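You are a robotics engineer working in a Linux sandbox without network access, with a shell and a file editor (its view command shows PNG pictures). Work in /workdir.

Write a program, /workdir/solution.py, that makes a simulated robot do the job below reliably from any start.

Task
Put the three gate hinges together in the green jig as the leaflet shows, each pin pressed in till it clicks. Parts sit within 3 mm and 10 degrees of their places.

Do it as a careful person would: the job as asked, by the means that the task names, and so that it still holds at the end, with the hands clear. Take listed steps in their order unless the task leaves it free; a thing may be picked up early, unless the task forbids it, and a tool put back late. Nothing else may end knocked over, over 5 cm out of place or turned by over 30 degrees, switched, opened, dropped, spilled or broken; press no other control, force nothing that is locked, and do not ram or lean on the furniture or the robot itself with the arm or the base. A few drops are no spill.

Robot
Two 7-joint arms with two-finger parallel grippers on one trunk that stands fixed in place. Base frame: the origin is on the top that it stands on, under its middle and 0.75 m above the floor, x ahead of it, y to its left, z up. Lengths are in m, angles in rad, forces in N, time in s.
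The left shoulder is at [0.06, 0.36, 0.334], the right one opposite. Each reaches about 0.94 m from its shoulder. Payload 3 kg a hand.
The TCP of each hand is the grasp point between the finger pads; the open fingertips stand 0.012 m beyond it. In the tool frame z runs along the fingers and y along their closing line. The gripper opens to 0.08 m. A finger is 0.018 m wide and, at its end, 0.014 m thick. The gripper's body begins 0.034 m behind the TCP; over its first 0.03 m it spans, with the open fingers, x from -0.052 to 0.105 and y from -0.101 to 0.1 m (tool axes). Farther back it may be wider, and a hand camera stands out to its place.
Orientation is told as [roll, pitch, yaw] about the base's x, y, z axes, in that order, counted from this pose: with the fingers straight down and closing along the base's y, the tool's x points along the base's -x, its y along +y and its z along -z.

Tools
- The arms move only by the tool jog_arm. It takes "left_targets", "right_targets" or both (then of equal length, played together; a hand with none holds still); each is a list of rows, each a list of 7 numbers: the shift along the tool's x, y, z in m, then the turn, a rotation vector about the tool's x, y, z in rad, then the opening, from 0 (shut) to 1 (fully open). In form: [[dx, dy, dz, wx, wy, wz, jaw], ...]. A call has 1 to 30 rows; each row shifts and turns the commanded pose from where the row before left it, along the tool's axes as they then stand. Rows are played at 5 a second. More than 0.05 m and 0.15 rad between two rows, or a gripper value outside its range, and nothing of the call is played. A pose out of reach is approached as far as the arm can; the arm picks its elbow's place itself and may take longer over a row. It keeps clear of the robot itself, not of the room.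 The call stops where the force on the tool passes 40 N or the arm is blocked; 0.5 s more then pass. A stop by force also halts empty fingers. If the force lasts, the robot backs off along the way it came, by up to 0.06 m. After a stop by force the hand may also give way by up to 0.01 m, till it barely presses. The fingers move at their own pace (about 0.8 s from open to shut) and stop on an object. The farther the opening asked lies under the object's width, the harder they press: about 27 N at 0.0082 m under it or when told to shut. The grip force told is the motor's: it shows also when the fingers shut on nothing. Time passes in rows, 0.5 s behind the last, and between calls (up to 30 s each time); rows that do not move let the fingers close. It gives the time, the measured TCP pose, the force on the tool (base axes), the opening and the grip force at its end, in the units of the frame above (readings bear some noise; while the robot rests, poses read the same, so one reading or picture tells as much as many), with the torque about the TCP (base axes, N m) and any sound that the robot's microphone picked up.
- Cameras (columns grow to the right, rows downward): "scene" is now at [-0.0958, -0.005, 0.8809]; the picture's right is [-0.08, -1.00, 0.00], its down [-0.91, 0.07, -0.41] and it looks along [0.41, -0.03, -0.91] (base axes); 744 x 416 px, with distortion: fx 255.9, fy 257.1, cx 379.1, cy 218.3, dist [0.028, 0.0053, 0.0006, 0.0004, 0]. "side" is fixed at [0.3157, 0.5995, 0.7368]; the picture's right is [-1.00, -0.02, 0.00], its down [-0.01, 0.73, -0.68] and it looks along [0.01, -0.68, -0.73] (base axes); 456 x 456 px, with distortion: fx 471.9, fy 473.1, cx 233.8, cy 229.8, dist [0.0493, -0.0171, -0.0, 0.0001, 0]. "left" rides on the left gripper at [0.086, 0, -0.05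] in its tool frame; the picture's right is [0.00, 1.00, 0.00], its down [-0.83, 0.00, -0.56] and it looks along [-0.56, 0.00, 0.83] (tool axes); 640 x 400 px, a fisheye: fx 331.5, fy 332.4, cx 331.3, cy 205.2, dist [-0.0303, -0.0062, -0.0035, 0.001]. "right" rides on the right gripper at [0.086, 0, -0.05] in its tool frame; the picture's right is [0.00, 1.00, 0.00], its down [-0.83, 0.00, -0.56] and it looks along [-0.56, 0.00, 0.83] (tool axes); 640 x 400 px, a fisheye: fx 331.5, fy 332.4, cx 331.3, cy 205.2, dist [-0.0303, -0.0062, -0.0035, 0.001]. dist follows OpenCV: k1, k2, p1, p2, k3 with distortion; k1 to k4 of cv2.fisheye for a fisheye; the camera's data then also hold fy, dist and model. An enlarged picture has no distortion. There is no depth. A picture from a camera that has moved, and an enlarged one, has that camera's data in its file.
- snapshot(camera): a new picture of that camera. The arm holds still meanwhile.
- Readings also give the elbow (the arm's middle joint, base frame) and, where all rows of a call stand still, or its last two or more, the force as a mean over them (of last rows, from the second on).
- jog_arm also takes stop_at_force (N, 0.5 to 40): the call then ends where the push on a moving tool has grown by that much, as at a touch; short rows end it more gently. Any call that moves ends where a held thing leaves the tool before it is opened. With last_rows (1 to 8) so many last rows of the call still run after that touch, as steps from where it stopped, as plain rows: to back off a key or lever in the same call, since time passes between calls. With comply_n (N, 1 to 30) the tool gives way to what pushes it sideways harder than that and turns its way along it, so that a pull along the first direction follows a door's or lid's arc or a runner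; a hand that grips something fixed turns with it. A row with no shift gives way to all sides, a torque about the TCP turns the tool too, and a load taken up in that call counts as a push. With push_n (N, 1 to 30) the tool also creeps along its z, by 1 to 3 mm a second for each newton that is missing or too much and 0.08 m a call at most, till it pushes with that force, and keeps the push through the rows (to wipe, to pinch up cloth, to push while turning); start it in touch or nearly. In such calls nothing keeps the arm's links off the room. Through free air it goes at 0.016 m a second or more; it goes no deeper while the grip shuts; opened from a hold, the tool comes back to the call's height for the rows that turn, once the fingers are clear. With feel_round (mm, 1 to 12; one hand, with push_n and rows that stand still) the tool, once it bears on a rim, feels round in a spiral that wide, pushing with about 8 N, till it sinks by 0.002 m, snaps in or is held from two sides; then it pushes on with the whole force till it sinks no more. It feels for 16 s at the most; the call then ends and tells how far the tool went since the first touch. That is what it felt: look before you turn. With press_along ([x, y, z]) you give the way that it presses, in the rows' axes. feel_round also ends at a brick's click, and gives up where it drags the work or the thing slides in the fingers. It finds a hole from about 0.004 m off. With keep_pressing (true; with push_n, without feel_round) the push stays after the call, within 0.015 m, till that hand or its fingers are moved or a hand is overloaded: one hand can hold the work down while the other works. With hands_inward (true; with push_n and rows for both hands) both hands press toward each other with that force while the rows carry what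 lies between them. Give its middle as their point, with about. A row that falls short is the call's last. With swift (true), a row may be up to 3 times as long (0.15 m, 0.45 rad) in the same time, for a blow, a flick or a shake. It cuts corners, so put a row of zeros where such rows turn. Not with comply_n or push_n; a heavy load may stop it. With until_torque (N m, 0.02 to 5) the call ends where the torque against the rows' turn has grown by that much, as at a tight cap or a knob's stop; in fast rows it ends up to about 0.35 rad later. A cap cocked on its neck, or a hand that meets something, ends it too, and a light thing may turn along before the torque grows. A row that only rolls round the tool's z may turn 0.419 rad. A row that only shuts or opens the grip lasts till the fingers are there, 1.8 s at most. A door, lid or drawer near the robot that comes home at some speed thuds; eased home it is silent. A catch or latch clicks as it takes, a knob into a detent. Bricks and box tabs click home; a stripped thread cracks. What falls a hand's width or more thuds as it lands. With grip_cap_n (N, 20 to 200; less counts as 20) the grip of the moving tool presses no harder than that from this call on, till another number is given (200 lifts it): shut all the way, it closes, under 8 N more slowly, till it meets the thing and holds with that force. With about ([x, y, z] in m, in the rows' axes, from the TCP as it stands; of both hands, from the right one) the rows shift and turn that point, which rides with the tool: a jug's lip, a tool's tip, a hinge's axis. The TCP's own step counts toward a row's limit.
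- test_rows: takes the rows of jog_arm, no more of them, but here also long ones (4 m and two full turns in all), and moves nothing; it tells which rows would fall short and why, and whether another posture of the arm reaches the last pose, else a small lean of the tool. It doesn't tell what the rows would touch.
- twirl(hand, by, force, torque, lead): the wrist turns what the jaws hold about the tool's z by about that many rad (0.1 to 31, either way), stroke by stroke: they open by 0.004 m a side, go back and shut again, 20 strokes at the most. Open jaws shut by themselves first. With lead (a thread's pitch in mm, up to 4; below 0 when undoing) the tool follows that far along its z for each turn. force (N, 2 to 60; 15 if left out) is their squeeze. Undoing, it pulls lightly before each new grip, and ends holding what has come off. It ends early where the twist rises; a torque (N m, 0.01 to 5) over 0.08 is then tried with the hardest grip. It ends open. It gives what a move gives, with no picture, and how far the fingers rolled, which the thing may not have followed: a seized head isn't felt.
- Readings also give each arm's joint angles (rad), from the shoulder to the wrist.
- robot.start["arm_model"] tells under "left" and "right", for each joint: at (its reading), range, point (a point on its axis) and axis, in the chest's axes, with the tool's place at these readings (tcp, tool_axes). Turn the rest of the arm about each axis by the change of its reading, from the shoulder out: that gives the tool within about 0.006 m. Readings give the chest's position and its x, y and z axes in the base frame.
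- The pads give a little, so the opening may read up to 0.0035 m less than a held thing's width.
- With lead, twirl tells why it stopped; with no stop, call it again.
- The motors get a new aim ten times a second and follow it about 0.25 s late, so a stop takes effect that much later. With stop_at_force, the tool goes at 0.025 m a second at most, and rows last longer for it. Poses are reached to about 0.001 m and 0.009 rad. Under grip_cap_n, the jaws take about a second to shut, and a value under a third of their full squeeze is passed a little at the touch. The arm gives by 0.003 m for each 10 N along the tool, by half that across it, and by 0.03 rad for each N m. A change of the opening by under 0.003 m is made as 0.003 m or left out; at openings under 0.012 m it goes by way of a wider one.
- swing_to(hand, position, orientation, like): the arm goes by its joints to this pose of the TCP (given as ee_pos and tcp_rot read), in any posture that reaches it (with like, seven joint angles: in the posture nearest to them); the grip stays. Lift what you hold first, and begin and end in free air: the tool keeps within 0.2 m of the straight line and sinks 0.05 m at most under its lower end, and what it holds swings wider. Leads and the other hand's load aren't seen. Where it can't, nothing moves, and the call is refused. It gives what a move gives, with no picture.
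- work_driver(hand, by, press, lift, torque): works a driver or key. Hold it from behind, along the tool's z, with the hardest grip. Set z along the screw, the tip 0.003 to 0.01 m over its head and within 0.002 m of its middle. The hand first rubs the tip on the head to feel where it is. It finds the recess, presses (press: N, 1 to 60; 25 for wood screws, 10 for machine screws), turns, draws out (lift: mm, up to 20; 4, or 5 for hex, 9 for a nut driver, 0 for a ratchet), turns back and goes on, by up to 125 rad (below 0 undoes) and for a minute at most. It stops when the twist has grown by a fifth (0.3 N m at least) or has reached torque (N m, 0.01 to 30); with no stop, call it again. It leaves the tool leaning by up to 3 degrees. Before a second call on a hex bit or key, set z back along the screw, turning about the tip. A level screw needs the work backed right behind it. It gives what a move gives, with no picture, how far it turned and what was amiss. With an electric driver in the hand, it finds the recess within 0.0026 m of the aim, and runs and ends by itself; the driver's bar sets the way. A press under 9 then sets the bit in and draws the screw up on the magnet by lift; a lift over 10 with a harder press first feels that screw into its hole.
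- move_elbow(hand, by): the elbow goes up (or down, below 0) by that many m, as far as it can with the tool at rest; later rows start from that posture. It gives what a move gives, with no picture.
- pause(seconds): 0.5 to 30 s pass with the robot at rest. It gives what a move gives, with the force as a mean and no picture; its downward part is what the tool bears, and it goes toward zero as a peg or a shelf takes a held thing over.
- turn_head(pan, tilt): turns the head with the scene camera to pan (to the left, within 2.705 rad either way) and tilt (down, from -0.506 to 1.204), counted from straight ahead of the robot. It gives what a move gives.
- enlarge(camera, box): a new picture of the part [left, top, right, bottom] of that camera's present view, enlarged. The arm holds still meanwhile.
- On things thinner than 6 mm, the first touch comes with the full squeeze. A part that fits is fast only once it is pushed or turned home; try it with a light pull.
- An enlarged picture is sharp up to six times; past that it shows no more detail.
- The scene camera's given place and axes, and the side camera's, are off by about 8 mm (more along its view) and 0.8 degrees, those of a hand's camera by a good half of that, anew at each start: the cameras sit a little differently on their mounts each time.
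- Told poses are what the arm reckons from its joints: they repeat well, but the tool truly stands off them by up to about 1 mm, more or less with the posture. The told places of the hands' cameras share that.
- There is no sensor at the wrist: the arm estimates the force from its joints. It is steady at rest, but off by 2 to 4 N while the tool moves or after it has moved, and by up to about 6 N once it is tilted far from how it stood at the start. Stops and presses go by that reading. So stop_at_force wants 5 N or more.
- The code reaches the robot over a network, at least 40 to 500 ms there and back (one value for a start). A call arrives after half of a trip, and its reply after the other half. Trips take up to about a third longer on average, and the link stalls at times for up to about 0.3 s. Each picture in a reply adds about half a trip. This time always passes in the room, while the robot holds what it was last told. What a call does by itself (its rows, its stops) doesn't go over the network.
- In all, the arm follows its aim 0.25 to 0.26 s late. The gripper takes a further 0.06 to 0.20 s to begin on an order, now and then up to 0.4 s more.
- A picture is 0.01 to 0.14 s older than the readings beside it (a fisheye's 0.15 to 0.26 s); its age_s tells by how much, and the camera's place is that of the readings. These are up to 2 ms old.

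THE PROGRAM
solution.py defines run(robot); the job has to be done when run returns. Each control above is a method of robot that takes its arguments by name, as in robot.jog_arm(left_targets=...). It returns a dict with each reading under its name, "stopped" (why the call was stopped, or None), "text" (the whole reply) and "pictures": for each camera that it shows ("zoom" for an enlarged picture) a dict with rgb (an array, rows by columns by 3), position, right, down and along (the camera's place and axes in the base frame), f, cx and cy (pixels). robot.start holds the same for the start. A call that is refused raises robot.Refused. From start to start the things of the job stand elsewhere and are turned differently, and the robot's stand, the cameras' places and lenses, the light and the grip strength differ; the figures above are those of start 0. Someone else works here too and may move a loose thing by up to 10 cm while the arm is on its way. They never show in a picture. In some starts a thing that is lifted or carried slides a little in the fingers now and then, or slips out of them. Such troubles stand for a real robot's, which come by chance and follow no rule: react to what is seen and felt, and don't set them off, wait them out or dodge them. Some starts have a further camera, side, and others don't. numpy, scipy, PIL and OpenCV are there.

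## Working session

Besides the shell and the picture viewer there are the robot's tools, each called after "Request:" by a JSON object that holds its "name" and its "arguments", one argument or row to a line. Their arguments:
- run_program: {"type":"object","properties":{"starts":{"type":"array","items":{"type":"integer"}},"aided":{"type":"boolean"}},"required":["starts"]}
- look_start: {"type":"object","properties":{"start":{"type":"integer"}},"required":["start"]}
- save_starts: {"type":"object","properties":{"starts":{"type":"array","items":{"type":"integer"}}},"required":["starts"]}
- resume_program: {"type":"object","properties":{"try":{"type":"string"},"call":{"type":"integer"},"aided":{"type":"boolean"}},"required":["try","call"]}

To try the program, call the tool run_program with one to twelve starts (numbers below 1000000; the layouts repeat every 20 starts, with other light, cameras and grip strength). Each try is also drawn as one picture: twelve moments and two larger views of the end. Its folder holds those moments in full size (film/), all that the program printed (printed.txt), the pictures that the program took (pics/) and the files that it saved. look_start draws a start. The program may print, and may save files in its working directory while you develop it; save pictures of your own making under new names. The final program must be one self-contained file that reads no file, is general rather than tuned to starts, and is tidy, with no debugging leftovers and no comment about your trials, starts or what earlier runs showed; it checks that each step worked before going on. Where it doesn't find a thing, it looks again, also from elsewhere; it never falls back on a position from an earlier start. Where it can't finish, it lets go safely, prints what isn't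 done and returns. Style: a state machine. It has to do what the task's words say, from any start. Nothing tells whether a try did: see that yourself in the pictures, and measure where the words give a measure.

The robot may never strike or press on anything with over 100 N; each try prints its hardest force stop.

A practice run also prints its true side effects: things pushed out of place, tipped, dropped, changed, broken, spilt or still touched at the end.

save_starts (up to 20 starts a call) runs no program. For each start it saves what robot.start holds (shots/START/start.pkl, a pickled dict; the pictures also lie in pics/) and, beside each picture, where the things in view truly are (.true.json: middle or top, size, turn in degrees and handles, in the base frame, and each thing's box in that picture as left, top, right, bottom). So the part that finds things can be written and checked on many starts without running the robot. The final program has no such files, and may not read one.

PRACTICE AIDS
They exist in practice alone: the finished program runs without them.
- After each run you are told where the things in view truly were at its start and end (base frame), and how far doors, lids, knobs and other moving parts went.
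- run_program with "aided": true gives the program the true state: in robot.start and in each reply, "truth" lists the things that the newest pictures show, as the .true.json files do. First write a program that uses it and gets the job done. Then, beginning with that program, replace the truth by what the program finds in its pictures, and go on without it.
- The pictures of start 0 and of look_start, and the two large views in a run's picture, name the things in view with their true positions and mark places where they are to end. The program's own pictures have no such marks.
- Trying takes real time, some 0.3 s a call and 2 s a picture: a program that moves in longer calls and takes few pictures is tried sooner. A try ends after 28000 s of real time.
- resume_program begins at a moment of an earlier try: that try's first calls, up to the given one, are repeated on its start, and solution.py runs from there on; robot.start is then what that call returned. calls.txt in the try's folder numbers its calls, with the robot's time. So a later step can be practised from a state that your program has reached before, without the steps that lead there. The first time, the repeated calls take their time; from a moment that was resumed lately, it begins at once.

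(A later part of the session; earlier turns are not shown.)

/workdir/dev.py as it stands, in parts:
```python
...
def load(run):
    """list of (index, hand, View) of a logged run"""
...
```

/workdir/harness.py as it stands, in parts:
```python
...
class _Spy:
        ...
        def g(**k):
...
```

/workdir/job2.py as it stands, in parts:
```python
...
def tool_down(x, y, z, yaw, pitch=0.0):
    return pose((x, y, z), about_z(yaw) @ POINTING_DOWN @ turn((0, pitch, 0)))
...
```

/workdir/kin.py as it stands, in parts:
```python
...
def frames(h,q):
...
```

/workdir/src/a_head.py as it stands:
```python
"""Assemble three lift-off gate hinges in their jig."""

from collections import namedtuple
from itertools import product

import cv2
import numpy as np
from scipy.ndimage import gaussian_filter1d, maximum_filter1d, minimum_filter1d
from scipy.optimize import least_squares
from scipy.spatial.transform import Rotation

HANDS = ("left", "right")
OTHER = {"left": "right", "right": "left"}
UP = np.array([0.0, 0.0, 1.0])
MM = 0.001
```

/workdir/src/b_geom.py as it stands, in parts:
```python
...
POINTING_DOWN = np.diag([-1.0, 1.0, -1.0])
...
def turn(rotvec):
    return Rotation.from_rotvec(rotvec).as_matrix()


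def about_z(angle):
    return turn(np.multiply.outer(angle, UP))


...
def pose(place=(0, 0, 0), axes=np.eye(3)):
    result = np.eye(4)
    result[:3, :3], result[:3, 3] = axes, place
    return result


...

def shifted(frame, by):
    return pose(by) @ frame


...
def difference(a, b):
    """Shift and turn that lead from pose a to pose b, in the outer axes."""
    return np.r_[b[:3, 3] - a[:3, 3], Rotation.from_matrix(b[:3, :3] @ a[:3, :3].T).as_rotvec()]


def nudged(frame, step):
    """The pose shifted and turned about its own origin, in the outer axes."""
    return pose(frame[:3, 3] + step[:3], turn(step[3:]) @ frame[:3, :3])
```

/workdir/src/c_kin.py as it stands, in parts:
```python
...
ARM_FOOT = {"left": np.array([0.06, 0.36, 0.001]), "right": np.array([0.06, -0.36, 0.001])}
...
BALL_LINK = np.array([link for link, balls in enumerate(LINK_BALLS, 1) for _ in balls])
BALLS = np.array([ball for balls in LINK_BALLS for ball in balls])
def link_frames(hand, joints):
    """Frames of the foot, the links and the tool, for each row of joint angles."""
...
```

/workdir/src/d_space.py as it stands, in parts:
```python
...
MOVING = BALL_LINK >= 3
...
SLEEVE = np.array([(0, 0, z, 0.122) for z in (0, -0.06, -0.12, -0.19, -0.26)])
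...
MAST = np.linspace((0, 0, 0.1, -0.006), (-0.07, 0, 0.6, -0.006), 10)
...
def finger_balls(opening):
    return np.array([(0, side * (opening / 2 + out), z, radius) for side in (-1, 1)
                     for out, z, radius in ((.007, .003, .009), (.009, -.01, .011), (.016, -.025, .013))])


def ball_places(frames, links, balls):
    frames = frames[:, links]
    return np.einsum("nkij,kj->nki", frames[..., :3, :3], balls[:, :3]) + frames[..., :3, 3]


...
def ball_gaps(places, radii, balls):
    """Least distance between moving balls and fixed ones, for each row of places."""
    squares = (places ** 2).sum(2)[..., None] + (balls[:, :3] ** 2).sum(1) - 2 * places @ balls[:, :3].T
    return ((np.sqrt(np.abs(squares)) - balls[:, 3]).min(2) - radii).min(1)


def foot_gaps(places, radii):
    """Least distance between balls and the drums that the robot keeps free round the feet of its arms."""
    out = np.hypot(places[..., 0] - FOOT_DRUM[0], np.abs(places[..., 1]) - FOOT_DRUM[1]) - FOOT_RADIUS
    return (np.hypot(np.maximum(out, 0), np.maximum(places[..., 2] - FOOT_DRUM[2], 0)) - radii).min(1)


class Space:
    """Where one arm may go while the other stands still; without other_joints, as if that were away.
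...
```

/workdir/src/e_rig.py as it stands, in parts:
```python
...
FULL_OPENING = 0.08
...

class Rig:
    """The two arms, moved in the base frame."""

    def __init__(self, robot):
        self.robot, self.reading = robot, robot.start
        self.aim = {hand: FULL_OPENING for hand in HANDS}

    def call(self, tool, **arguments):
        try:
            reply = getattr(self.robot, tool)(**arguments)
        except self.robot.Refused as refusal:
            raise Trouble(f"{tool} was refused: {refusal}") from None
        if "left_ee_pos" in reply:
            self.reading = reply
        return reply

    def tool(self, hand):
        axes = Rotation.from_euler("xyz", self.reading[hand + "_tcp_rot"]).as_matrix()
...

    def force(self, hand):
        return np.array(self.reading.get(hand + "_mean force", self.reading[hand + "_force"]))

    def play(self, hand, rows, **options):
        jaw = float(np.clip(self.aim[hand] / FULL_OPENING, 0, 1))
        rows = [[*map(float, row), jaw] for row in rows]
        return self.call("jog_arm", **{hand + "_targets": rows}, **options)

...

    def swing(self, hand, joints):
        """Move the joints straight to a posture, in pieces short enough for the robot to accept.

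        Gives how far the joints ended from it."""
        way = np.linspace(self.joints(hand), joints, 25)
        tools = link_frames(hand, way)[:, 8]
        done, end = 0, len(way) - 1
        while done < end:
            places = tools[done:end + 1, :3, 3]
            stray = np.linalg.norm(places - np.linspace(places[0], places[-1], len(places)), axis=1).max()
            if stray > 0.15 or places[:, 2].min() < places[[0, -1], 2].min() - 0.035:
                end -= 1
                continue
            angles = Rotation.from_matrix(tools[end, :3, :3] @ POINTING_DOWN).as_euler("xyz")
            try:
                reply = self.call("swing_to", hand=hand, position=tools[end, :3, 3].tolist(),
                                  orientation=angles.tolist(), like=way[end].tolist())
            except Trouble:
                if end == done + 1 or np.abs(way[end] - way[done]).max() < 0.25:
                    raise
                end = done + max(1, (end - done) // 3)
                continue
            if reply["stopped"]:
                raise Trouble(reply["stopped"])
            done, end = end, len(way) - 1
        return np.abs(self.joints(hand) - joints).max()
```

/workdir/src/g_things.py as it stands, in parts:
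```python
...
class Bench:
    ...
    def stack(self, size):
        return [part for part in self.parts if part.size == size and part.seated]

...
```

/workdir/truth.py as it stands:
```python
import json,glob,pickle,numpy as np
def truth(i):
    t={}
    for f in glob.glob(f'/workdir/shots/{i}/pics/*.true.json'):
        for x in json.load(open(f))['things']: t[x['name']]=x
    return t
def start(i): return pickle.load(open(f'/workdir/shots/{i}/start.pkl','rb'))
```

```bash
cd /workdir && cat > t27.py <<'E'
from dev import *
def terms(h,q,o):
    sp=Space(h,o,[],finger_balls(.04)); fr=link_frames(h,q); P=ball_places(fr,BALL_LINK,BALLS); r=BALLS[:,3]
    feet=foot_gaps(P[:,MOVING],r[MOVING])[0]; arms=ball_gaps(P[:,MOVING],r[MOVING],sp.other)[0]
    S=ball_places(fr,[5]*5,SLEEVE)[0]; d=np.linalg.norm(S[:,None]-sp.other[:,:3],axis=2)-.122-sp.other[:,3]; k=np.unravel_index(d.argmin(),d.shape)
    return feet*1e3,arms*1e3,d.min()*1e3,k,sp.other[k[1]]
for run,i in (('017_start39',110),('017_start39',144),('016_start6',260)):
    L=pickle.load(open(f'runs/{run}/log.pkl','rb')); n,k,r=L[i]; h='left' if 'left_targets' in k else 'right'
    q=np.array(r[h+'_joint angles']); o=np.array(r[OTHER[h]+'_joint angles']); print(o,terms(h,q,o))
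# tightest successful jog ends
rows=[]
for f in sorted(glob.glob('runs/01[5-7]*/log.pkl')):
    L=pickle.load(open(f,'rb'))
    for i,(n,k,r) in enumerate(L):
        if n=='jog_arm' and 'text' in r and 'would meet' not in r['text'] and 'stop_at_force' in k:
            h='left' if 'left_targets' in k else 'right'; q=np.array(r[h+'_joint angles']); o=np.array(r[OTHER[h]+'_joint angles'])
            t=terms(h,q,o); rows.append((*t[:3],f[5:-8],i,r[h+'_ee_pos'],r[h+'_tcp_rot']))
for j in range(3):
    print('feet arms sleeve'.split()[j])
    for row in sorted(rows,key=lambda x:x[j])[:5]: print('  %.0f %.0f %.0f'%row[:3],*row[3:])
E
python3 t27.py; grep -h "test_rows" -r runs/*/calls.txt | head -3; python3 - <<'E'
import pickle,glob
n=0
for f in sorted(glob.glob('/workdir/runs/0*/log.pkl')):
    if '017' in f or '016' in f: continue
    for a,k,r in pickle.load(open(f,'rb')):
        if a=='test_rows' and n<400:
            n+=1
            if n%40==1: print({x:y for x,y in r.items() if x!='pictures'})
E
```

```text
[ 0.593 -0.447 -0.595  2.     0.     1.55  -0.003] (np.float64(38.461022223780446), np.float64(45.002226791965235), np.float64(36.68212056948677), (np.int64(0), np.int64(10)), array([0.018, 0.298, 0.334, 0.055]))
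[ 0.593 -0.447 -0.595  2.     0.     1.55  -0.003] (np.float64(38.930343671700946), np.float64(49.083505782656786), np.float64(39.602059097313365), (np.int64(0), np.int64(10)), array([0.018, 0.298, 0.334, 0.055]))
[-0.028 -0.45   0.021  2.     0.009  1.552 -0.01 ] (np.float64(27.421202534790364), np.float64(21.01239002376208), np.float64(25.045762623128873), (np.int64(0), np.int64(16)), array([ 0.062, -0.285,  0.334,  0.055]))
feet
  30 31 55 017_start29 225 [0.2031, -0.3419, 0.0296] [0.005, -0.281, -2.411]
  31 35 32 017_start39 256 [0.1933, -0.3958, 0.0275] [-0.002, -0.367, -2.791]
  31 31 47 017_start34 257 [0.2022, -0.3375, 0.0281] [0.0, -0.281, 2.703]
  32 31 54 016_start3 263 [0.206, -0.3513, 0.0301] [0.002, -0.284, -2.532]
  33 39 52 015_start0 241 [0.2238, -0.3608, 0.0292] [0.004, -0.143, -2.545]
arms
  31 31 47 017_start34 257 [0.2022, -0.3375, 0.0281] [0.0, -0.281, 2.703]
  32 31 54 016_start3 263 [0.206, -0.3513, 0.0301] [0.002, -0.284, -2.532]
  30 31 55 017_start29 225 [0.2031, -0.3419, 0.0296] [0.005, -0.281, -2.411]
  35 34 56 017_start35 227 [0.2067, -0.3473, 0.0294] [0.0, -0.279, -2.478]
  35 35 51 017_start39 277 [0.2033, -0.3397, 0.0276] [0.0, -0.365, 2.969]
sleeve
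  31 35 32 017_start39 256 [0.1933, -0.3958, 0.0275] [-0.002, -0.367, -2.791]
  42 55 34 015_start0 199 [0.2138, -0.4189, 0.0294] [0.0, -0.279, -2.81]
  39 49 38 016_start3 221 [0.2108, -0.4101, 0.0299] [-0.002, -0.281, -2.787]
  78 110 38 016_start10 127 [0.1745, -0.1398, 0.0599] [-0.002, 0.007, 1.695]
  39 54 38 015_start2 89 [0.2272, 0.3283, 0.052] [-0.002, 0.0, 3.035]
5 7.6 s test_rows
6 8.1 s test_rows
7 8.4 s test_rows
{'stopped': None, 'text': "right hand would fall short: row 1, 2 (row 1: the arm would meet the robot's body; short by 0.148 m and 0.925 rad; no clear posture reaches the last pose from here; it does with the tool turned by [-0.105, 0.244, 0.0] rad about the base axes)", 'right hand would fall short': "row 1, 2 (row 1: the arm would meet the robot's body; short by 0.148 m and 0.925 rad; no clear posture reaches the last pose from here; it does with the tool turned by [-0.105, 0.244, 0.0] rad about the base axes)", 'truth': [{'name': 'hinge jig', 'centre': [0.299, -0.034, 0.014], 'size': [0.26, 0.13, 0.028], 'yaw': -21.0, 'tilt': 0, 'foot_top_z': [0.0, 0.028]}, {'name': 'small lower leaf', 'centre': [0.23, 0.148, 0.032], 'size': [0.021, 0.063, 0.042], 'yaw': -95.0, 'tilt': 0, 'foot_top_z': [0.011, 0.053]}, {'name': 'small nylon washer', 'centre': [0.211, -0.421, 0.023], 'size': [0.02, 0.021, 0.005], 'yaw': -101.0, 'tilt': 0, 'foot_top_z': [0.02, 0.025]}, {'name': 'small upper leaf', 'centre': [0.374, 0.277, 0.039], 'size': [0.021, 0.063, 0.056], 'yaw': -95.0, 'tilt': 0, 'foot_top_z': [0.011, 0.067]}, {'name': 'medium lower leaf', 'centre': [0.245, 0.287, 0.036], 'size': [0.024, 0.073, 0.049], 'yaw': -95.0, 'tilt': 0, 'foot_top_z': [0.011, 0.06]}, {'name': 'medium nylon washer', 'centre': [0.234, -0.303, 0.023], 'size': [0.023, 0.024, 0.005], 'yaw': -101.0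, 'tilt': 0, 'foot_top_z': [0.02, 0.025]}, {'name': 'medium upper leaf', 'centre': [0.365, 0.207, 0.043], 'size': [0.024, 0.073, 0.065], 'yaw': -95.0, 'tilt': 0, 'foot_top_z': [0.011, 0.076]}, {'name': 'large lower leaf', 'centre': [0.243, 0.217, 0.039], 'size': [0.027, 0.083, 0.056], 'yaw': -95.0, 'tilt': 0, 'foot_top_z': [0.011, 0.067]}, {'name': 'large nylon washer', 'centre': [0.223, -0.362, 0.023], 'size': [0.026, 0.027, 0.005], 'yaw': -101.0, 'tilt': 0, 'foot_top_z': [0.02, 0.025]}, {'name': 'large upper leaf', 'centre': [0.356, 0.138, 0.048], 'size': [0.027, 0.083, 0.073], 'yaw': -95.0, 'tilt': 0, 'foot_top_z': [0.011, 0.084]}, {'name': 'small hinge pin', 'centre': [0.301, -0.377, 0.037], 'size': [0.012, 0.012, 0.052], 'yaw': -11.0, 'tilt': 0, 'foot_top_z': [0.011, 0.063]}, {'name': 'medium hinge pin', 'centre': [0.29, -0.436, 0.037], 'size': [0.014, 0.014, 0.052], 'yaw': -11.0, 'tilt': 0, 'foot_top_z': [0.011, 0.063]}, {'name': 'large hinge pin', 'centre': [0.313, -0.318, 0.037], 'size': [0.016, 0.016, 0.052], 'yaw': -11.0, 'tilt': 0, 'foot_top_z': [0.011, 0.063]}, {'name': 'hinge pin board', 'centre': [0.262, -0.369, 0.014], 'size': [0.2, 0.17, 0.027], 'yaw': -101.0, 'tilt': 0, 'foot_top_z': [0.0, 0.027]}, {'name': 'hinge leaflet', 'centre': [0.58, -0.191, 0.133], 'size': [0.42, 0.193, 0.265], 'yaw': -92.0, 'tilt': 0, 'foot_top_z': [0.0, 0.265]}, {'name': 'hinge leaf board', 'centre': [0.3, 0.212, 0.006], 'size': [0.22, 0.22, 0.011], 'yaw': -95.0, 'tilt': 0, 'foot_top_z': [0.0, 0.011]}]}
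{'stopped': None, 'text': 'right hand would fall short: row 1 (row 1: the arm would meet the other arm; short by 0.02 m and 0.0 rad; no clear posture reaches the last pose from here; it does with the tool turned by [0.0, 0.262, -0.035] rad about the base axes)', 'right hand would fall short': 'row 1 (row 1: the arm would meet the other arm; short by 0.02 m and 0.0 rad; no clear posture reaches the last pose from here; it does with the tool turned by [0.0, 0.262, -0.035] rad about the base axes)', 'truth': [{'name': 'hinge jig', 'centre': [0.297, -0.023, 0.014], 'size': [0.26, 0.13, 0.028], 'yaw': 34.0, 'tilt': 0, 'foot_top_z': [0.0, 0.028]}, {'name': 'small lower leaf', 'centre': [0.247, 0.176, 0.032], 'size': [0.021, 0.063, 0.042], 'yaw': -85.0, 'tilt': 0, 'foot_top_z': [0.011, 0.053]}, {'name': 'small nylon washer', 'centre': [0.309, -0.379, 0.023], 'size': [0.02, 0.021, 0.005], 'yaw': -84.0, 'tilt': 0, 'foot_top_z': [0.02, 0.025]}, {'name': 'small upper leaf', 'centre': [0.352, 0.322, 0.039], 'size': [0.021, 0.063, 0.056], 'yaw': -61.0, 'tilt': 0, 'foot_top_z': [0.011, 0.067]}, {'name': 'medium lower leaf', 'centre': [0.238, 0.315, 0.036], 'size': [0.024, 0.073, 0.049], 'yaw': -85.0, 'tilt': 0, 'foot_top_z': [0.011, 0.06]}, {'name': 'medium nylon washer', 'centre': [0.297, -0.26, 0.023], 'size': [0.023, 0.024, 0.005], 'yaw': -84.0, 'tilt': 0, 'foot_top_z': [0.02, 0.025]}, {'name': 'medium upper leaf', 'centre': [0.37, 0.256, 0.043], 'size': [0.024, 0.073, 0.065], 'yaw': -85.0, 'tilt': 0, 'foot_top_z': [0.011, 0.076]}, {'name': 'large lower leaf', 'centre': [0.248, 0.246, 0.039], 'size': [0.027, 0.083, 0.056], 'yaw': -85.0, 'tilt': 0, 'foot_top_z': [0.011, 0.067]}, {'name': 'large nylon washer', 'centre': [0.303, -0.319, 0.023], 'size': [0.026, 0.027, 0.005], 'yaw': -84.0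, 'tilt': 0, 'foot_top_z': [0.02, 0.025]}, {'name': 'large upper leaf', 'centre': [0.373, 0.186, 0.048], 'size': [0.027, 0.083, 0.073], 'yaw': -85.0, 'tilt': 0, 'foot_top_z': [0.011, 0.084]}, {'name': 'small hinge pin', 'centre': [0.383, -0.311, 0.037], 'size': [0.012, 0.012, 0.052], 'yaw': 6.0, 'tilt': 0, 'foot_top_z': [0.011, 0.063]}, {'name': 'medium hinge pin', 'centre': [0.389, -0.371, 0.037], 'size': [0.014, 0.014, 0.052], 'yaw': 6.0, 'tilt': 0, 'foot_top_z': [0.011, 0.063]}, {'name': 'large hinge pin', 'centre': [0.377, -0.251, 0.037], 'size': [0.016, 0.016, 0.052], 'yaw': 6.0, 'tilt': 0, 'foot_top_z': [0.011, 0.063]}, {'name': 'hinge leaf board', 'centre': [0.305, 0.251, 0.006], 'size': [0.22, 0.22, 0.011], 'yaw': -85.0, 'tilt': 0, 'foot_top_z': [0.0, 0.011]}, {'name': 'hinge leaflet', 'centre': [0.579, -0.055, 0.133], 'size': [0.42, 0.193, 0.265], 'yaw': -96.0, 'tilt': 0, 'foot_top_z': [0.0, 0.265]}]}
{'stopped': None, 'text': "left hand would fall short: row 1 (row 1: the arm would meet the robot's body; short by 0.03 m and 0.0 rad; no clear posture reaches the last pose from here; it does with the tool turned by [0.035, 0.262, -0.017] rad about the base axes)", 'left hand would fall short': "row 1 (row 1: the arm would meet the robot's body; short by 0.03 m and 0.0 rad; no clear posture reaches the last pose from here; it does with the tool turned by [0.035, 0.262, -0.017] rad about the base axes)", 'truth': [{'name': 'hinge jig', 'centre': [0.297, -0.023, 0.014], 'size': [0.26, 0.13, 0.028], 'yaw': 34.0, 'tilt': 0, 'foot_top_z': [0.0, 0.028]}, {'name': 'small lower leaf', 'centre': [0.245, 0.179, 0.032], 'size': [0.021, 0.063, 0.042], 'yaw': -88.0, 'tilt': 0, 'foot_top_z': [0.011, 0.053]}, {'name': 'small nylon washer', 'centre': [0.309, -0.379, 0.023], 'size':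 [0.02, 0.021, 0.005], 'yaw': -84.0, 'tilt': 0, 'foot_top_z': [0.02, 0.025]}, {'name': 'small upper leaf', 'centre': [0.358, 0.322, 0.039], 'size': [0.021, 0.063, 0.056], 'yaw': -68.0, 'tilt': 0, 'foot_top_z': [0.011, 0.067]}, {'name': 'medium lower leaf', 'centre': [0.241, 0.314, 0.036], 'size': [0.024, 0.073, 0.049], 'yaw': -85.0, 'tilt': 0, 'foot_top_z': [0.011, 0.06]}, {'name': 'medium nylon washer', 'centre': [0.297, -0.26, 0.023], 'size': [0.023, 0.024, 0.005], 'yaw': -84.0, 'tilt': 0, 'foot_top_z': [0.02, 0.025]}, {'name': 'medium upper leaf', 'centre': [0.37, 0.256, 0.043], 'size': [0.024, 0.073, 0.065], 'yaw': -85.0, 'tilt': 0, 'foot_top_z': [0.011, 0.076]}, {'name': 'large lower leaf', 'centre': [0.248, 0.246, 0.039], 'size': [0.027, 0.083, 0.056], 'yaw': -85.0, 'tilt': 0, 'foot_top_z': [0.011, 0.067]}, {'name': 'large nylon washer', 'centre': [0.303, -0.319, 0.023], 'size': [0.026, 0.027, 0.005], 'yaw': -84.0, 'tilt': 0, 'foot_top_z': [0.02, 0.025]}, {'name': 'large upper leaf', 'centre': [0.373, 0.186, 0.048], 'size': [0.027, 0.083, 0.073], 'yaw': -85.0, 'tilt': 0, 'foot_top_z': [0.011, 0.084]}, {'name': 'small hinge pin', 'centre': [0.383, -0.311, 0.037], 'size': [0.012, 0.012, 0.052], 'yaw': 6.0, 'tilt': 0, 'foot_top_z': [0.011, 0.063]}, {'name': 'medium hinge pin', 'centre': [0.389, -0.371, 0.037], 'size': [0.014, 0.014, 0.052], 'yaw': 6.0, 'tilt': 0, 'foot_top_z': [0.011, 0.063]}, {'name': 'large hinge pin', 'centre': [0.377, -0.251, 0.037], 'size': [0.016, 0.016, 0.052], 'yaw': 6.0, 'tilt': 0, 'foot_top_z': [0.011, 0.063]}, {'name': 'hinge leaf board', 'centre': [0.305, 0.251, 0.006], 'size': [0.22, 0.22, 0.011], 'yaw': -85.0, 'tilt': 0, 'foot_top_z': [0.0, 0.011]}]}
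{'stopped': None, 'text': 'every row is in reach', 'every row is in reach': '', 'truth': [{'name': 'hinge jig', 'centre': [0.317, -0.014, 0.014], 'size': [0.26, 0.13, 0.028], 'yaw': 80.0, 'tilt': 0, 'foot_top_z': [0.0, 0.028]}, {'name': 'small lower leaf', 'centre': [0.229, 0.222, 0.032], 'size': [0.021, 0.063, 0.042], 'yaw': -102.0, 'tilt': 0, 'foot_top_z': [0.011, 0.053]}, {'name': 'small nylon washer', 'centre': [0.226, -0.374, 0.023], 'size': [0.02, 0.021, 0.005], 'yaw': -87.0, 'tilt': 0, 'foot_top_z': [0.02, 0.025]}, {'name': 'small upper leaf', 'centre': [0.388, 0.331, 0.039], 'size': [0.021, 0.063, 0.056], 'yaw': -102.0, 'tilt': 0, 'foot_top_z': [0.011, 0.067]}, {'name': 'medium lower leaf', 'centre': [0.261, 0.358, 0.036], 'size': [0.024, 0.073, 0.049], 'yaw': -102.0, 'tilt': 0, 'foot_top_z': [0.011, 0.06]}, {'name': 'medium nylon washer', 'centre': [0.22, -0.254, 0.023], 'size': [0.023, 0.024, 0.005], 'yaw': -87.0, 'tilt': 0, 'foot_top_z': [0.02, 0.025]}, {'name': 'medium upper leaf', 'centre': [0.37, 0.263, 0.043], 'size': [0.024, 0.073, 0.065], 'yaw': -102.0, 'tilt': 0, 'foot_top_z': [0.011, 0.076]}, {'name': 'large lower leaf', 'centre': [0.25, 0.289, 0.039], 'size': [0.027, 0.083, 0.056], 'yaw': -102.0, 'tilt': 0, 'foot_top_z': [0.011, 0.067]}, {'name': 'large nylon washer', 'centre': [0.223, -0.314, 0.023], 'size': [0.026, 0.027, 0.005], 'yaw': -87.0, 'tilt': 0, 'foot_top_z': [0.02, 0.025]}, {'name': 'large upper leaf', 'centre': [0.352, 0.196, 0.048], 'size': [0.027, 0.083, 0.073], 'yaw': -102.0, 'tilt': 0, 'foot_top_z': [0.011, 0.084]}, {'name': 'small hinge pin', 'centre': [0.303, -0.31, 0.037], 'size': [0.012, 0.012, 0.052], 'yaw': 3.0, 'tilt': 0, 'foot_top_z': [0.011, 0.063]}, {'name': 'medium hinge pin', 'centre': [0.306, -0.37, 0.037], 'size': [0.014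, 0.014, 0.052], 'yaw': 3.0, 'tilt': 0, 'foot_top_z': [0.011, 0.063]}, {'name': 'large hinge pin', 'centre': [0.3, -0.25, 0.037], 'size': [0.016, 0.016, 0.052], 'yaw': 3.0, 'tilt': 0, 'foot_top_z': [0.011, 0.063]}, {'name': 'hinge pin board', 'centre': [0.263, -0.312, 0.014], 'size': [0.2, 0.17, 0.027], 'yaw': -87.0, 'tilt': 0, 'foot_top_z': [0.0, 0.027]}, {'name': 'hinge leaflet', 'centre': [0.566, -0.107, 0.133], 'size': [0.42, 0.193, 0.265], 'yaw': -85.0, 'tilt': 0, 'foot_top_z': [0.0, 0.265]}, {'name': 'hinge leaf board', 'centre': [0.306, 0.277, 0.006], 'size': [0.22, 0.22, 0.011], 'yaw': -102.0, 'tilt': 0, 'foot_top_z': [0.0, 0.011]}]}
{'stopped': None, 'text': "right hand would fall short: row 2 (row 2: the arm would meet the robot's body; short by 0.048 m and 0.0 rad; no clear posture reaches the last pose from here)", 'right hand would fall short': "row 2 (row 2: the arm would meet the robot's body; short by 0.048 m and 0.0 rad; no clear posture reaches the last pose from here)", 'truth': [{'name': 'hinge jig', 'centre': [0.297, -0.023, 0.014], 'size': [0.26, 0.13, 0.028], 'yaw': 34.0, 'tilt': 0, 'foot_top_z': [0.0, 0.028]}, {'name': 'small lower leaf', 'centre': [0.247, 0.176, 0.032], 'size': [0.021, 0.063, 0.042], 'yaw': -85.0, 'tilt': 0, 'foot_top_z': [0.011, 0.053]}, {'name': 'small nylon washer', 'centre': [0.309, -0.379, 0.023], 'size': [0.02, 0.021, 0.005], 'yaw': -84.0, 'tilt': 0, 'foot_top_z': [0.02, 0.025]}, {'name': 'small upper leaf', 'centre': [0.367, 0.327, 0.039], 'size': [0.021, 0.063, 0.056], 'yaw': -85.0, 'tilt': 0, 'foot_top_z': [0.011, 0.067]}, {'name': 'medium lower leaf', 'centre': [0.238, 0.315, 0.036], 'size': [0.024, 0.073, 0.049], 'yaw': -85.0, 'tilt': 0, 'foot_top_z': [0.011, 0.06]}, {'name': 'medium nylon washer', 'centre': [0.297, -0.26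, 0.023], 'size': [0.023, 0.024, 0.005], 'yaw': -84.0, 'tilt': 0, 'foot_top_z': [0.02, 0.025]}, {'name': 'medium upper leaf', 'centre': [0.37, 0.256, 0.043], 'size': [0.024, 0.073, 0.065], 'yaw': -85.0, 'tilt': 0, 'foot_top_z': [0.011, 0.076]}, {'name': 'large lower leaf', 'centre': [0.248, 0.246, 0.039], 'size': [0.027, 0.083, 0.056], 'yaw': -85.0, 'tilt': 0, 'foot_top_z': [0.011, 0.067]}, {'name': 'large nylon washer', 'centre': [0.303, -0.319, 0.023], 'size': [0.026, 0.027, 0.005], 'yaw': -84.0, 'tilt': 0, 'foot_top_z': [0.02, 0.025]}, {'name': 'large upper leaf', 'centre': [0.373, 0.186, 0.048], 'size': [0.027, 0.083, 0.073], 'yaw': -85.0, 'tilt': 0, 'foot_top_z': [0.011, 0.084]}, {'name': 'small hinge pin', 'centre': [0.383, -0.311, 0.037], 'size': [0.012, 0.012, 0.052], 'yaw': 6.0, 'tilt': 0, 'foot_top_z': [0.011, 0.063]}, {'name': 'medium hinge pin', 'centre': [0.389, -0.371, 0.037], 'size': [0.014, 0.014, 0.052], 'yaw': 6.0, 'tilt': 0, 'foot_top_z': [0.011, 0.063]}, {'name': 'large hinge pin', 'centre': [0.377, -0.251, 0.037], 'size': [0.016, 0.016, 0.052], 'yaw': 6.0, 'tilt': 0, 'foot_top_z': [0.011, 0.063]}, {'name': 'hinge pin board', 'centre': [0.343, -0.315, 0.014], 'size': [0.2, 0.17, 0.027], 'yaw': -84.0, 'tilt': 0, 'foot_top_z': [0.0, 0.027]}]}
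{'stopped': None, 'text': 'left hand would fall short: row 1, 2 (row 1: the arm is stretched; short by 0.046 m and 0.209 rad; no clear posture reaches the last pose from here)', 'left hand would fall short': 'row 1, 2 (row 1: the arm is stretched; short by 0.046 m and 0.209 rad; no clear posture reaches the last pose from here)', 'truth': [{'name': 'hinge jig', 'centre': [0.297, -0.023, 0.014], 'size': [0.26, 0.13, 0.028], 'yaw': 34.0, 'tilt': 0, 'foot_top_z': [0.0, 0.028]}, {'name': 'small lower leaf', 'centre': [0.247, 0.176, 0.032], 'size': [0.021, 0.063, 0.042], 'yaw': -85.0, 'tilt': 0, 'foot_top_z': [0.011, 0.053]}, {'name': 'small nylon washer', 'centre': [0.309, -0.379, 0.023], 'size': [0.02, 0.021, 0.005], 'yaw': -84.0, 'tilt': 0, 'foot_top_z': [0.02, 0.025]}, {'name': 'small upper leaf', 'centre': [0.367, 0.327, 0.039], 'size': [0.021, 0.063, 0.056], 'yaw': -85.0, 'tilt': 0, 'foot_top_z': [0.011, 0.067]}, {'name': 'medium lower leaf', 'centre': [0.238, 0.315, 0.036], 'size': [0.024, 0.073, 0.049], 'yaw': -85.0, 'tilt': 0, 'foot_top_z': [0.011, 0.06]}, {'name': 'medium nylon washer', 'centre': [0.297, -0.26, 0.023], 'size': [0.023, 0.024, 0.005], 'yaw': -84.0, 'tilt': 0, 'foot_top_z': [0.02, 0.025]}, {'name': 'medium upper leaf', 'centre': [0.37, 0.256, 0.043], 'size': [0.024, 0.073, 0.065], 'yaw': -85.0, 'tilt': 0, 'foot_top_z': [0.011, 0.076]}, {'name': 'large lower leaf', 'centre': [0.248, 0.246, 0.039], 'size': [0.027, 0.083, 0.056], 'yaw': -85.0, 'tilt': 0, 'foot_top_z': [0.011, 0.067]}, {'name': 'large nylon washer', 'centre': [0.303, -0.319, 0.023], 'size': [0.026, 0.027, 0.005], 'yaw': -84.0, 'tilt': 0, 'foot_top_z': [0.02, 0.025]}, {'name': 'large upper leaf', 'centre': [0.373, 0.186, 0.048], 'size': [0.027, 0.083, 0.073], 'yaw': -85.0, 'tilt': 0, 'foot_top_z':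 [0.011, 0.084]}, {'name': 'small hinge pin', 'centre': [0.383, -0.311, 0.037], 'size': [0.012, 0.012, 0.052], 'yaw': 6.0, 'tilt': 0, 'foot_top_z': [0.011, 0.063]}, {'name': 'medium hinge pin', 'centre': [0.389, -0.371, 0.037], 'size': [0.014, 0.014, 0.052], 'yaw': 6.0, 'tilt': 0, 'foot_top_z': [0.011, 0.063]}, {'name': 'large hinge pin', 'centre': [0.377, -0.251, 0.037], 'size': [0.016, 0.016, 0.052], 'yaw': 6.0, 'tilt': 0, 'foot_top_z': [0.011, 0.063]}, {'name': 'hinge pin board', 'centre': [0.343, -0.315, 0.014], 'size': [0.2, 0.17, 0.027], 'yaw': -84.0, 'tilt': 0, 'foot_top_z': [0.0, 0.027]}]}
```

```bash
cd /workdir && cat > t28.py <<'E'
from dev import *
rows=[]
for f in sorted(glob.glob('runs/01[2-7]*/log.pkl')):
    L=pickle.load(open(f,'rb'))
    for i,(n,k,r) in enumerate(L):
        if n in('jog_arm','swing_to') and 'text' in r:
            h=k.get('hand') or ('left' if 'left_targets' in k else 'right'); q=np.array(r[h+'_joint angles'])
            if r[h+'_ee_pos'][0]<.27 and abs(r[h+'_ee_pos'][1])>.18: rows.append(('would meet' in r['text'],f[5:-8],i,h,q))
pickle.dump(rows,open('near.pkl','wb'))
E
python3 t28.py; cat > t29.py <<'E'
from dev import *
rows=pickle.load(open('near.pkl','rb')); bad=np.array([r[0] for r in rows]); F=np.concatenate([link_frames(r[3],r[4]) for r in rows])
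for name,B in (('cap50',[(0,y,-.058,.053) for y in (-.05,0,.05)]),('cap70',[(0,y,-.07,.05) for y in (-.07,0,.07)]),('cap80',[(0,y,-.07,.05) for y in (-.08,0,.08)]),('box',[(x,y,-.058,.024) for x in(-.029,.029) for y in (-.08,0,.08)]),('cap80b',[(0,y,-.08,.055) for y in (-.075,0,.075)])):
    B=np.array(B); g=foot_gaps(ball_places(F,[8]*len(B),B),B[:,3])*1e3
    print(name,g[bad].round(),np.sort(g[~bad])[:8].round(),[rows[j][1:3] for j in np.argsort(g+1e3*bad)[:2]])
E
python3 t29.py
```

```text
cap50 [22. 12. 13.] [0. 4. 5. 5. 5. 6. 6. 6.] [('012_start12', 886), ('017_start29', 227)]
cap70 [32. 21. 22.] [-1. -0.  2.  4.  6.  7.  7.  7.] [('012_start12', 886), ('012_start12', 451)]
cap80 [32. 21. 22.] [-6. -5. -4. -4. -2. -1. -1.  0.] [('012_start12', 451), ('012_start12', 578)]
box [27. 21. 21.] [-5. -4. -1.  1.  2.  2.  2.  3.] [('012_start12', 886), ('012_start12', 451)]
cap80b [33. 24. 24.] [-6. -5. -5. -3. -0. -0.  1.  2.] [('012_start12', 451), ('012_start12', 578)]
```

```bash
cd /workdir && cat > t29.py <<'E'
from dev import *
rows=pickle.load(open('near.pkl','rb')); bad=np.array([r[0] for r in rows]); F=np.concatenate([link_frames(r[3],r[4]) for r in rows])
foot=np.array([ARM_FOOT[OTHER[r[3]]] for r in rows])
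def seg(a,b,n=12): return np.linspace(a,b,n).transpose(1,0,2)
O=F[:,:,:3,3]; flange=O[:,7]+.107*F[:,7,:3,2]
feats={'fore':seg(O[:,4],O[:,5]),'w56':seg(O[:,5],O[:,7]),'w7f':seg(O[:,7],flange),'hand':seg(flange,O[:,8]-.04*F[:,8,:3,2]),'upper':seg(O[:,2],O[:,4])}
for name,P in feats.items():
    col=np.hypot(np.linalg.norm(P[...,:2]-foot[:,None,:2],axis=2),np.maximum(P[...,2]-.334,0)).min(1)*1e3
    mast=ball_gaps(P,np.zeros(12),MAST*(1,1,1,0))*1e3
    for nm,g in (('col',col),('mast',mast)): print(name,nm,g[bad].round(),np.sort(g[~bad])[:8].round(),[rows[j][1:3] for j in np.argsort(g+1e3*bad)[:2]])
E
python3 t29.py
```

```text
fore col [206. 233. 235.] [199. 201. 202. 204. 204. 205. 205. 206.] [('012_start12', 907), ('012_start12', 92)]
fore mast [258. 210. 216.] [134. 135. 137. 137. 137. 141. 141. 141.] [('012_start12', 178), ('012_start12', 177)]
w56 col [202. 179. 179.] [140. 143. 145. 156. 161. 162. 163. 166.] [('012_start12', 338), ('012_start12', 337)]
w56 mast [407. 257. 261.] [141. 149. 154. 156. 172. 172. 177. 177.] [('012_start12', 511), ('012_start12', 512)]
w7f col [169. 163. 163.] [138. 141. 143. 156. 158. 160. 162. 162.] [('012_start12', 338), ('012_start12', 337)]
w7f mast [448. 313. 314.] [225. 225. 225. 228. 229. 229. 229. 231.] [('016_start6', 116), ('016_start6', 114)]
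hand col [148. 154. 154.] [137. 140. 142. 146. 147. 147. 147. 148.] [('012_start12', 338), ('012_start12', 337)]
hand mast [432. 304. 305.] [220. 221. 223. 224. 225. 229. 232. 232.] [('016_start6', 116), ('016_start6', 114)]
upper col [468. 555. 558.] [432. 434. 441. 443. 443. 445. 447. 447.] [('016_start10', 209), ('016_start10', 207)]
upper mast [260. 257. 267.] [172. 173. 175. 176. 177. 178. 179. 184.] [('012_start12', 276), ('012_start12', 275)]
```

```bash
cd /workdir && cat > t30.py <<'E'
from dev import *
for f in sorted(glob.glob('runs/01[5-7]*/log.pkl'))[::2]+['runs/017_start39/log.pkl']:
    r=pickle.load(open(f,'rb'))[0][2]; P=r['pictures']
    print(f[5:-8],{c:np.round(P[c]['position'],2).tolist() for c in P if c in('scene','side')},r.get('head pan, tilt'),r['chest position'])
E
python3 t30.py
```

```text
015_start0 {'scene': [-0.1, -0.0, 0.88], 'side': [0.32, 0.6, 0.74]} [-0.079, 1.143] [0.0001, -0.0001, 0.3341]
015_start2 {'scene': [0.46, -0.46, 0.88], 'side': [0.04, 0.79, 0.36]} None [-0.0, -0.0, 0.334]
016_start3 {'scene': [-0.06, 0.31, 0.91], 'side': [0.31, -0.62, 0.91]} None [0.0001, -0.0001, 0.334]
016_start5 {'scene': [-0.1, -0.0, 0.88], 'side': [0.25, 0.67, 0.66]} [-0.021, 1.15] [-0.0001, -0.0, 0.3339]
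016_start7 {'scene': [0.15, 0.62, 0.76], 'side': [0.04, 0.0, 1.01]} None [0.0, -0.0001, 0.3338]
016_start9 {'scene': [0.09, 0.69, 0.73], 'side': [0.02, -0.06, 1.01]} None [-0.0, 0.0001, 0.3341]
017_start27 {'scene': [-0.09, -0.0, 0.88], 'side': [0.2, 0.7, 1.19]} [-0.01, 1.121] [0.0001, -0.0001, 0.334]
017_start31 {'scene': [-0.1, 0.01, 0.88], 'side': [0.28, 1.03, 0.83]} [0.188, 1.164] [0.0, -0.0001, 0.3341]
017_start33 {'scene': [-0.09, -0.01, 0.89], 'side': [0.48, 0.62, 0.74]} [-0.072, 1.07] [-0.0, 0.0, 0.3341]
017_start35 {'scene': [-0.1, 0.0, 0.88], 'side': [0.1, 1.07, 0.81]} [0.014, 1.196] [-0.0001, 0.0001, 0.3341]
017_start37 {'scene': [0.17, 0.71, 0.73], 'side': [0.0, 0.12, 1.02]} None [0.0001, 0.0001, 0.3341]
017_start39 {'scene': [0.25, 0.61, 0.71], 'side': [-0.05, 0.1, 0.98]} None [0.0, 0.0002, 0.3339]
017_start39 {'scene': [0.25, 0.61, 0.71], 'side': [-0.05, 0.1, 0.98]} None [0.0, 0.0002, 0.3339]
```

```bash
cd /workdir && cat > t29.py <<'E'
from dev import *
rows=pickle.load(open('near.pkl','rb')); bad=np.array([r[0] for r in rows]); F=np.concatenate([link_frames(r[3],r[4]) for r in rows])
P=ball_places(F,BALL_LINK,BALLS); r=BALLS[:,3]
g=np.stack([foot_gaps(P[:,[k]],r[[k]]) for k in range(len(r))],1)*1e3; g[:,~MOVING]=999
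for j in np.flatnonzero(bad):
    for k in np.argsort(g[j])[:4]:
        o=np.argsort(g[:,k]+1e3*bad)[:4]
        print(rows[j][1:3],BALL_LINK[k],BALLS[k],P[j,k],'%.0f'%g[j,k],g[o,k].round(),[rows[x][1:3] for x in o[:1]],P[o[0],k])
E
python3 t29.py | head -8
```

```text
('016_start6', 260) 8 [-0.029  0.    -0.058  0.024] [ 0.186 -0.378  0.143] 27 [25. 26. 27. 27.] [('012_start12', 462)] [0.113 0.239 0.126]
('016_start6', 260) 8 [ 0.     0.    -0.058  0.024] [ 0.213 -0.379  0.133] 51 [50. 51. 52. 52.] [('016_start6', 257)] [ 0.212 -0.379  0.132]
('016_start6', 260) 8 [ 0.    -0.027 -0.058  0.024] [ 0.215 -0.352  0.133] 52 [38. 40. 40. 41.] [('012_start12', 886)] [ 0.138 -0.238  0.114]
('016_start6', 260) 8 [ 0.     0.027 -0.058  0.024] [ 0.211 -0.406  0.133] 55 [42. 42. 42. 43.] [('017_start34', 259)] [ 0.205 -0.369  0.084]
('017_start39', 110) 8 [ 0.    -0.08  -0.058  0.024] [0.189 0.327 0.156] 38 [19. 21. 23. 23.] [('012_start12', 451)] [0.173 0.408 0.118]
('017_start39', 110) 8 [-0.029  0.    -0.058  0.024] [0.143 0.256 0.161] 39 [25. 26. 27. 27.] [('012_start12', 462)] [0.113 0.239 0.126]
('017_start39', 110) 8 [ 0.    -0.053 -0.058  0.024] [0.183 0.301 0.156] 41 [29. 32. 32. 33.] [('012_start12', 886)] [ 0.113 -0.234  0.112]
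('017_start39', 110) 8 [ 0.    -0.091 -0.046  0.014] [0.189 0.339 0.144] 42 [22. 24. 25. 25.] [('012_start12', 451)] [0.162 0.415 0.107]
```

```bash
cd /workdir && cat > t31.py <<'E'
import re,glob,collections,numpy as np
W=collections.defaultdict(list); G=[]; S=collections.defaultdict(list)
for f in sorted(glob.glob('runs/01[5-7]*/printed.txt')):
    T=open(f).read().split('\n'); name=''
    for i,l in enumerate(T):
        if l.startswith('====='): name=l[6:]
        if l.startswith('# grip miss'):
            G.append([float(x) for x in re.findall(r'-?\d+\.\d',l)]); m=re.search(r' w([\d.]+)',T[i+2])
            if m: W[name].append(float(m.group(1))*1e3)
        for key in ('stored','held','jig','base','SEATED'):
            m=re.match(r'# %s .*?q (\d\.\d+)'%key,l)
            if m: S[key,name.split(' ',1)[-1]].append(float(m.group(1)))
for k,v in W.items(): print(k,np.percentile(v,[0,10,50,90,100]).round(1))
print(np.percentile(G,[0,2,50,98,100],axis=0).round(1))
for k,v in sorted(S.items()): print(k,np.percentile(v,[0,3,10,50,100]).round(2))
E
python3 t31.py; grep -h -o "heard[^|]*" runs/01[5-7]*/printed.txt | sort | uniq -c
```

```text
small lower leaf [ 0.  19.8 20.  20.1 21. ]
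medium lower leaf [ 0.   1.6 22.8 22.9 24. ]
large lower leaf [25.5 25.6 25.7 26.8 27. ]
small pin [ 0.  11.  11.2 11.9 12. ]
medium pin [13.  13.2 13.6 14.1 14.1]
large pin [15.1 15.2 15.4 15.8 15.9]
small washer [19.1 19.3 19.7 20.  20. ]
medium washer [22.  22.  22.5 23.  23.2]
large washer [ 0.  25.1 25.7 26.  26.2]
small upper leaf [20.4 20.4 20.6 20.9 21.1]
medium upper leaf [23.4 23.5 23.7 24.  24. ]
large upper leaf [26.2 26.5 26.8 27.  27.2]
[[ -2.5  -1.5 -49.6  -0.4  -0.5  -0.8]
 [ -0.9  -1.   -0.9  -0.4  -0.4  -0.4]
 [  0.    0.    0.1   0.    0.    0. ]
 [  1.    1.    1.1   0.3   0.3   0.3]
 [  1.3   1.4   1.5   0.4   0.4   0.8]]
('SEATED', 'lower leaf') [0.51 0.53 0.57 0.65 0.76]
('SEATED', 'pin') [0.51 0.72 0.78 0.83 0.88]
('SEATED', 'upper leaf') [0.45 0.51 0.52 0.6  0.77]
('SEATED', 'washer') [0.23 0.48 0.5  0.53 0.59]
('base', 'pin') [0.56 0.59 0.63 0.7  0.79]
('base', 'upper leaf') [0.27 0.35 0.58 0.77 0.84]
('base', 'washer') [0.6  0.65 0.68 0.75 0.85]
('held', 'lower leaf') [0.16 0.21 0.49 0.6  0.77]
('held', 'pin') [0.19 0.57 0.69 0.76 0.82]
('held', 'upper leaf') [0.33 0.55 0.59 0.66 0.8 ]
('held', 'washer') [0.07 0.32 0.46 0.56 0.8 ]
('jig', 'lower leaf') [0.56 0.6  0.62 0.7  0.78]
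('jig', 'pin') [0.56 0.57 0.59 0.71 0.83]
('jig', 'upper leaf') [0.47 0.52 0.54 0.61 0.71]
('jig', 'washer') [0.42 0.45 0.52 0.65 0.79]
('stored', 'lower leaf') [0.47 0.53 0.56 0.63 0.76]
('stored', 'pin') [0.65 0.68 0.71 0.78 0.93]
('stored', 'upper leaf') [0.47 0.5  0.53 0.64 0.77]
('stored', 'washer') [0.46 0.48 0.49 0.53 0.72]
     68 heard: snap
```

```bash
cd /workdir && python3 - <<'E'
def sub(path,old,new):
    s=open(path).read(); assert old in s,(path,old); open(path,'w').write(s.replace(old,new))
sub('src/a_head.py','from collections import namedtuple\n','from collections import namedtuple\nfrom enum import Enum, auto\n')
sub('src/a_head.py','import least_squares','import least_squares, linear_sum_assignment')
sub('src/b_geom.py','def shifted(frame, by):','''def tool_down(place, yaw, pitch=0.0):
    return pose(place, about_z(yaw) @ POINTING_DOWN @ turn((0, pitch, 0)))


def shifted(frame, by):''')
sub('src/b_geom.py','def nudged(','''def apart(a, b):
    """The level distance between two frames."""
    return np.linalg.norm(a[:2, 3] - b[:2, 3])


def nudged(''')
s=open('src/e_rig.py').read()
s=s.replace('''class Rig:''','''class Slipped(Trouble):
    """The part is no longer between the fingers."""


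class Rig:''')
s=s.replace('''            self.reading = reply
        return reply''','''            self.reading = reply
        if "left the tool" in (reply["stopped"] or ""):
            raise Slipped("the part slipped out of the fingers")
        return reply''')
a=s.index('    def force(self'); b=s.index('    def swing(')
s=s[:a]+'''    def play(self, hand, rows, tool="jog_arm", **options):
        jaw = float(np.clip(self.aim[hand] / FULL_OPENING, 0, 1))
        return self.call(tool, **{hand + "_targets": [[*map(float, row), jaw] for row in rows]}, **options)

    def rows(self, hand, goals, strides):
        """Rows, no longer than the strides, that lead the tool straight from pose to pose."""
        tool, rows = self.tool(hand), []
        for goal, stride in zip(goals, np.broadcast_to(strides, len(goals))):
            gap = difference(tool, goal)
            count = 1 + int(max(np.linalg.norm(gap[:3]) / stride, np.linalg.norm(gap[3:]) / 0.1))
            axes = turn(np.outer(np.arange(count) / count, gap[3:])) @ tool[:3, :3]
            rows.extend(np.c_[gap[:3] @ axes, gap[3:] @ axes] / count)
            tool = goal
        return rows

    def jog(self, hand, *goals, strides=0.01, **options):
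        return self.play(hand, self.rows(hand, goals, strides), **options)

    def reaches(self, hand, goal):
        return "fall short" not in self.play(hand, self.rows(hand, [goal], 0.02), "test_rows")["text"]

    def push_down(self, hand, force):
        """Press straight down with a force; tells whether something clicked."""
        down = -UP @ self.tool(hand)[:3, :3]
        return clicked(self.play(hand, np.zeros((8, 6)), push_n=force, press_along=down.tolist()))

    def set_opening(self, hand, opening):
        self.aim[hand] = opening
        self.play(hand, np.zeros((1, 6)))

'''+s[b:]
s=s.replace('''            except Trouble:
                if end == done + 1 or''','''            except Trouble as trouble:
                if isinstance(trouble, Slipped) or end == done + 1 or''')
s=s.replace('''class Rig:''','''def clicked(reply):
    return any(sound in str(reply.get("heard")) for sound in ("snap", "click"))


class Rig:''')
open('src/e_rig.py','w').write(s)
E
python3 - <<'E'
import pickle
L=pickle.load(open('/workdir/runs/017_start39/log.pkl','rb'))
for n,k,r in L:
    if 'snap' in r.get('text','') and n=='jog_arm': print({a:b for a,b in r.items() if not a.startswith(('left_','right_','chest')) and a not in('truth','pictures','text')}); break
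E
```

```text
{'stopped': None, 'time_s': 328.8, "left joints allow a turn about the tool's z of": [4.014, -3.316], 'heard': 'snap'}
```

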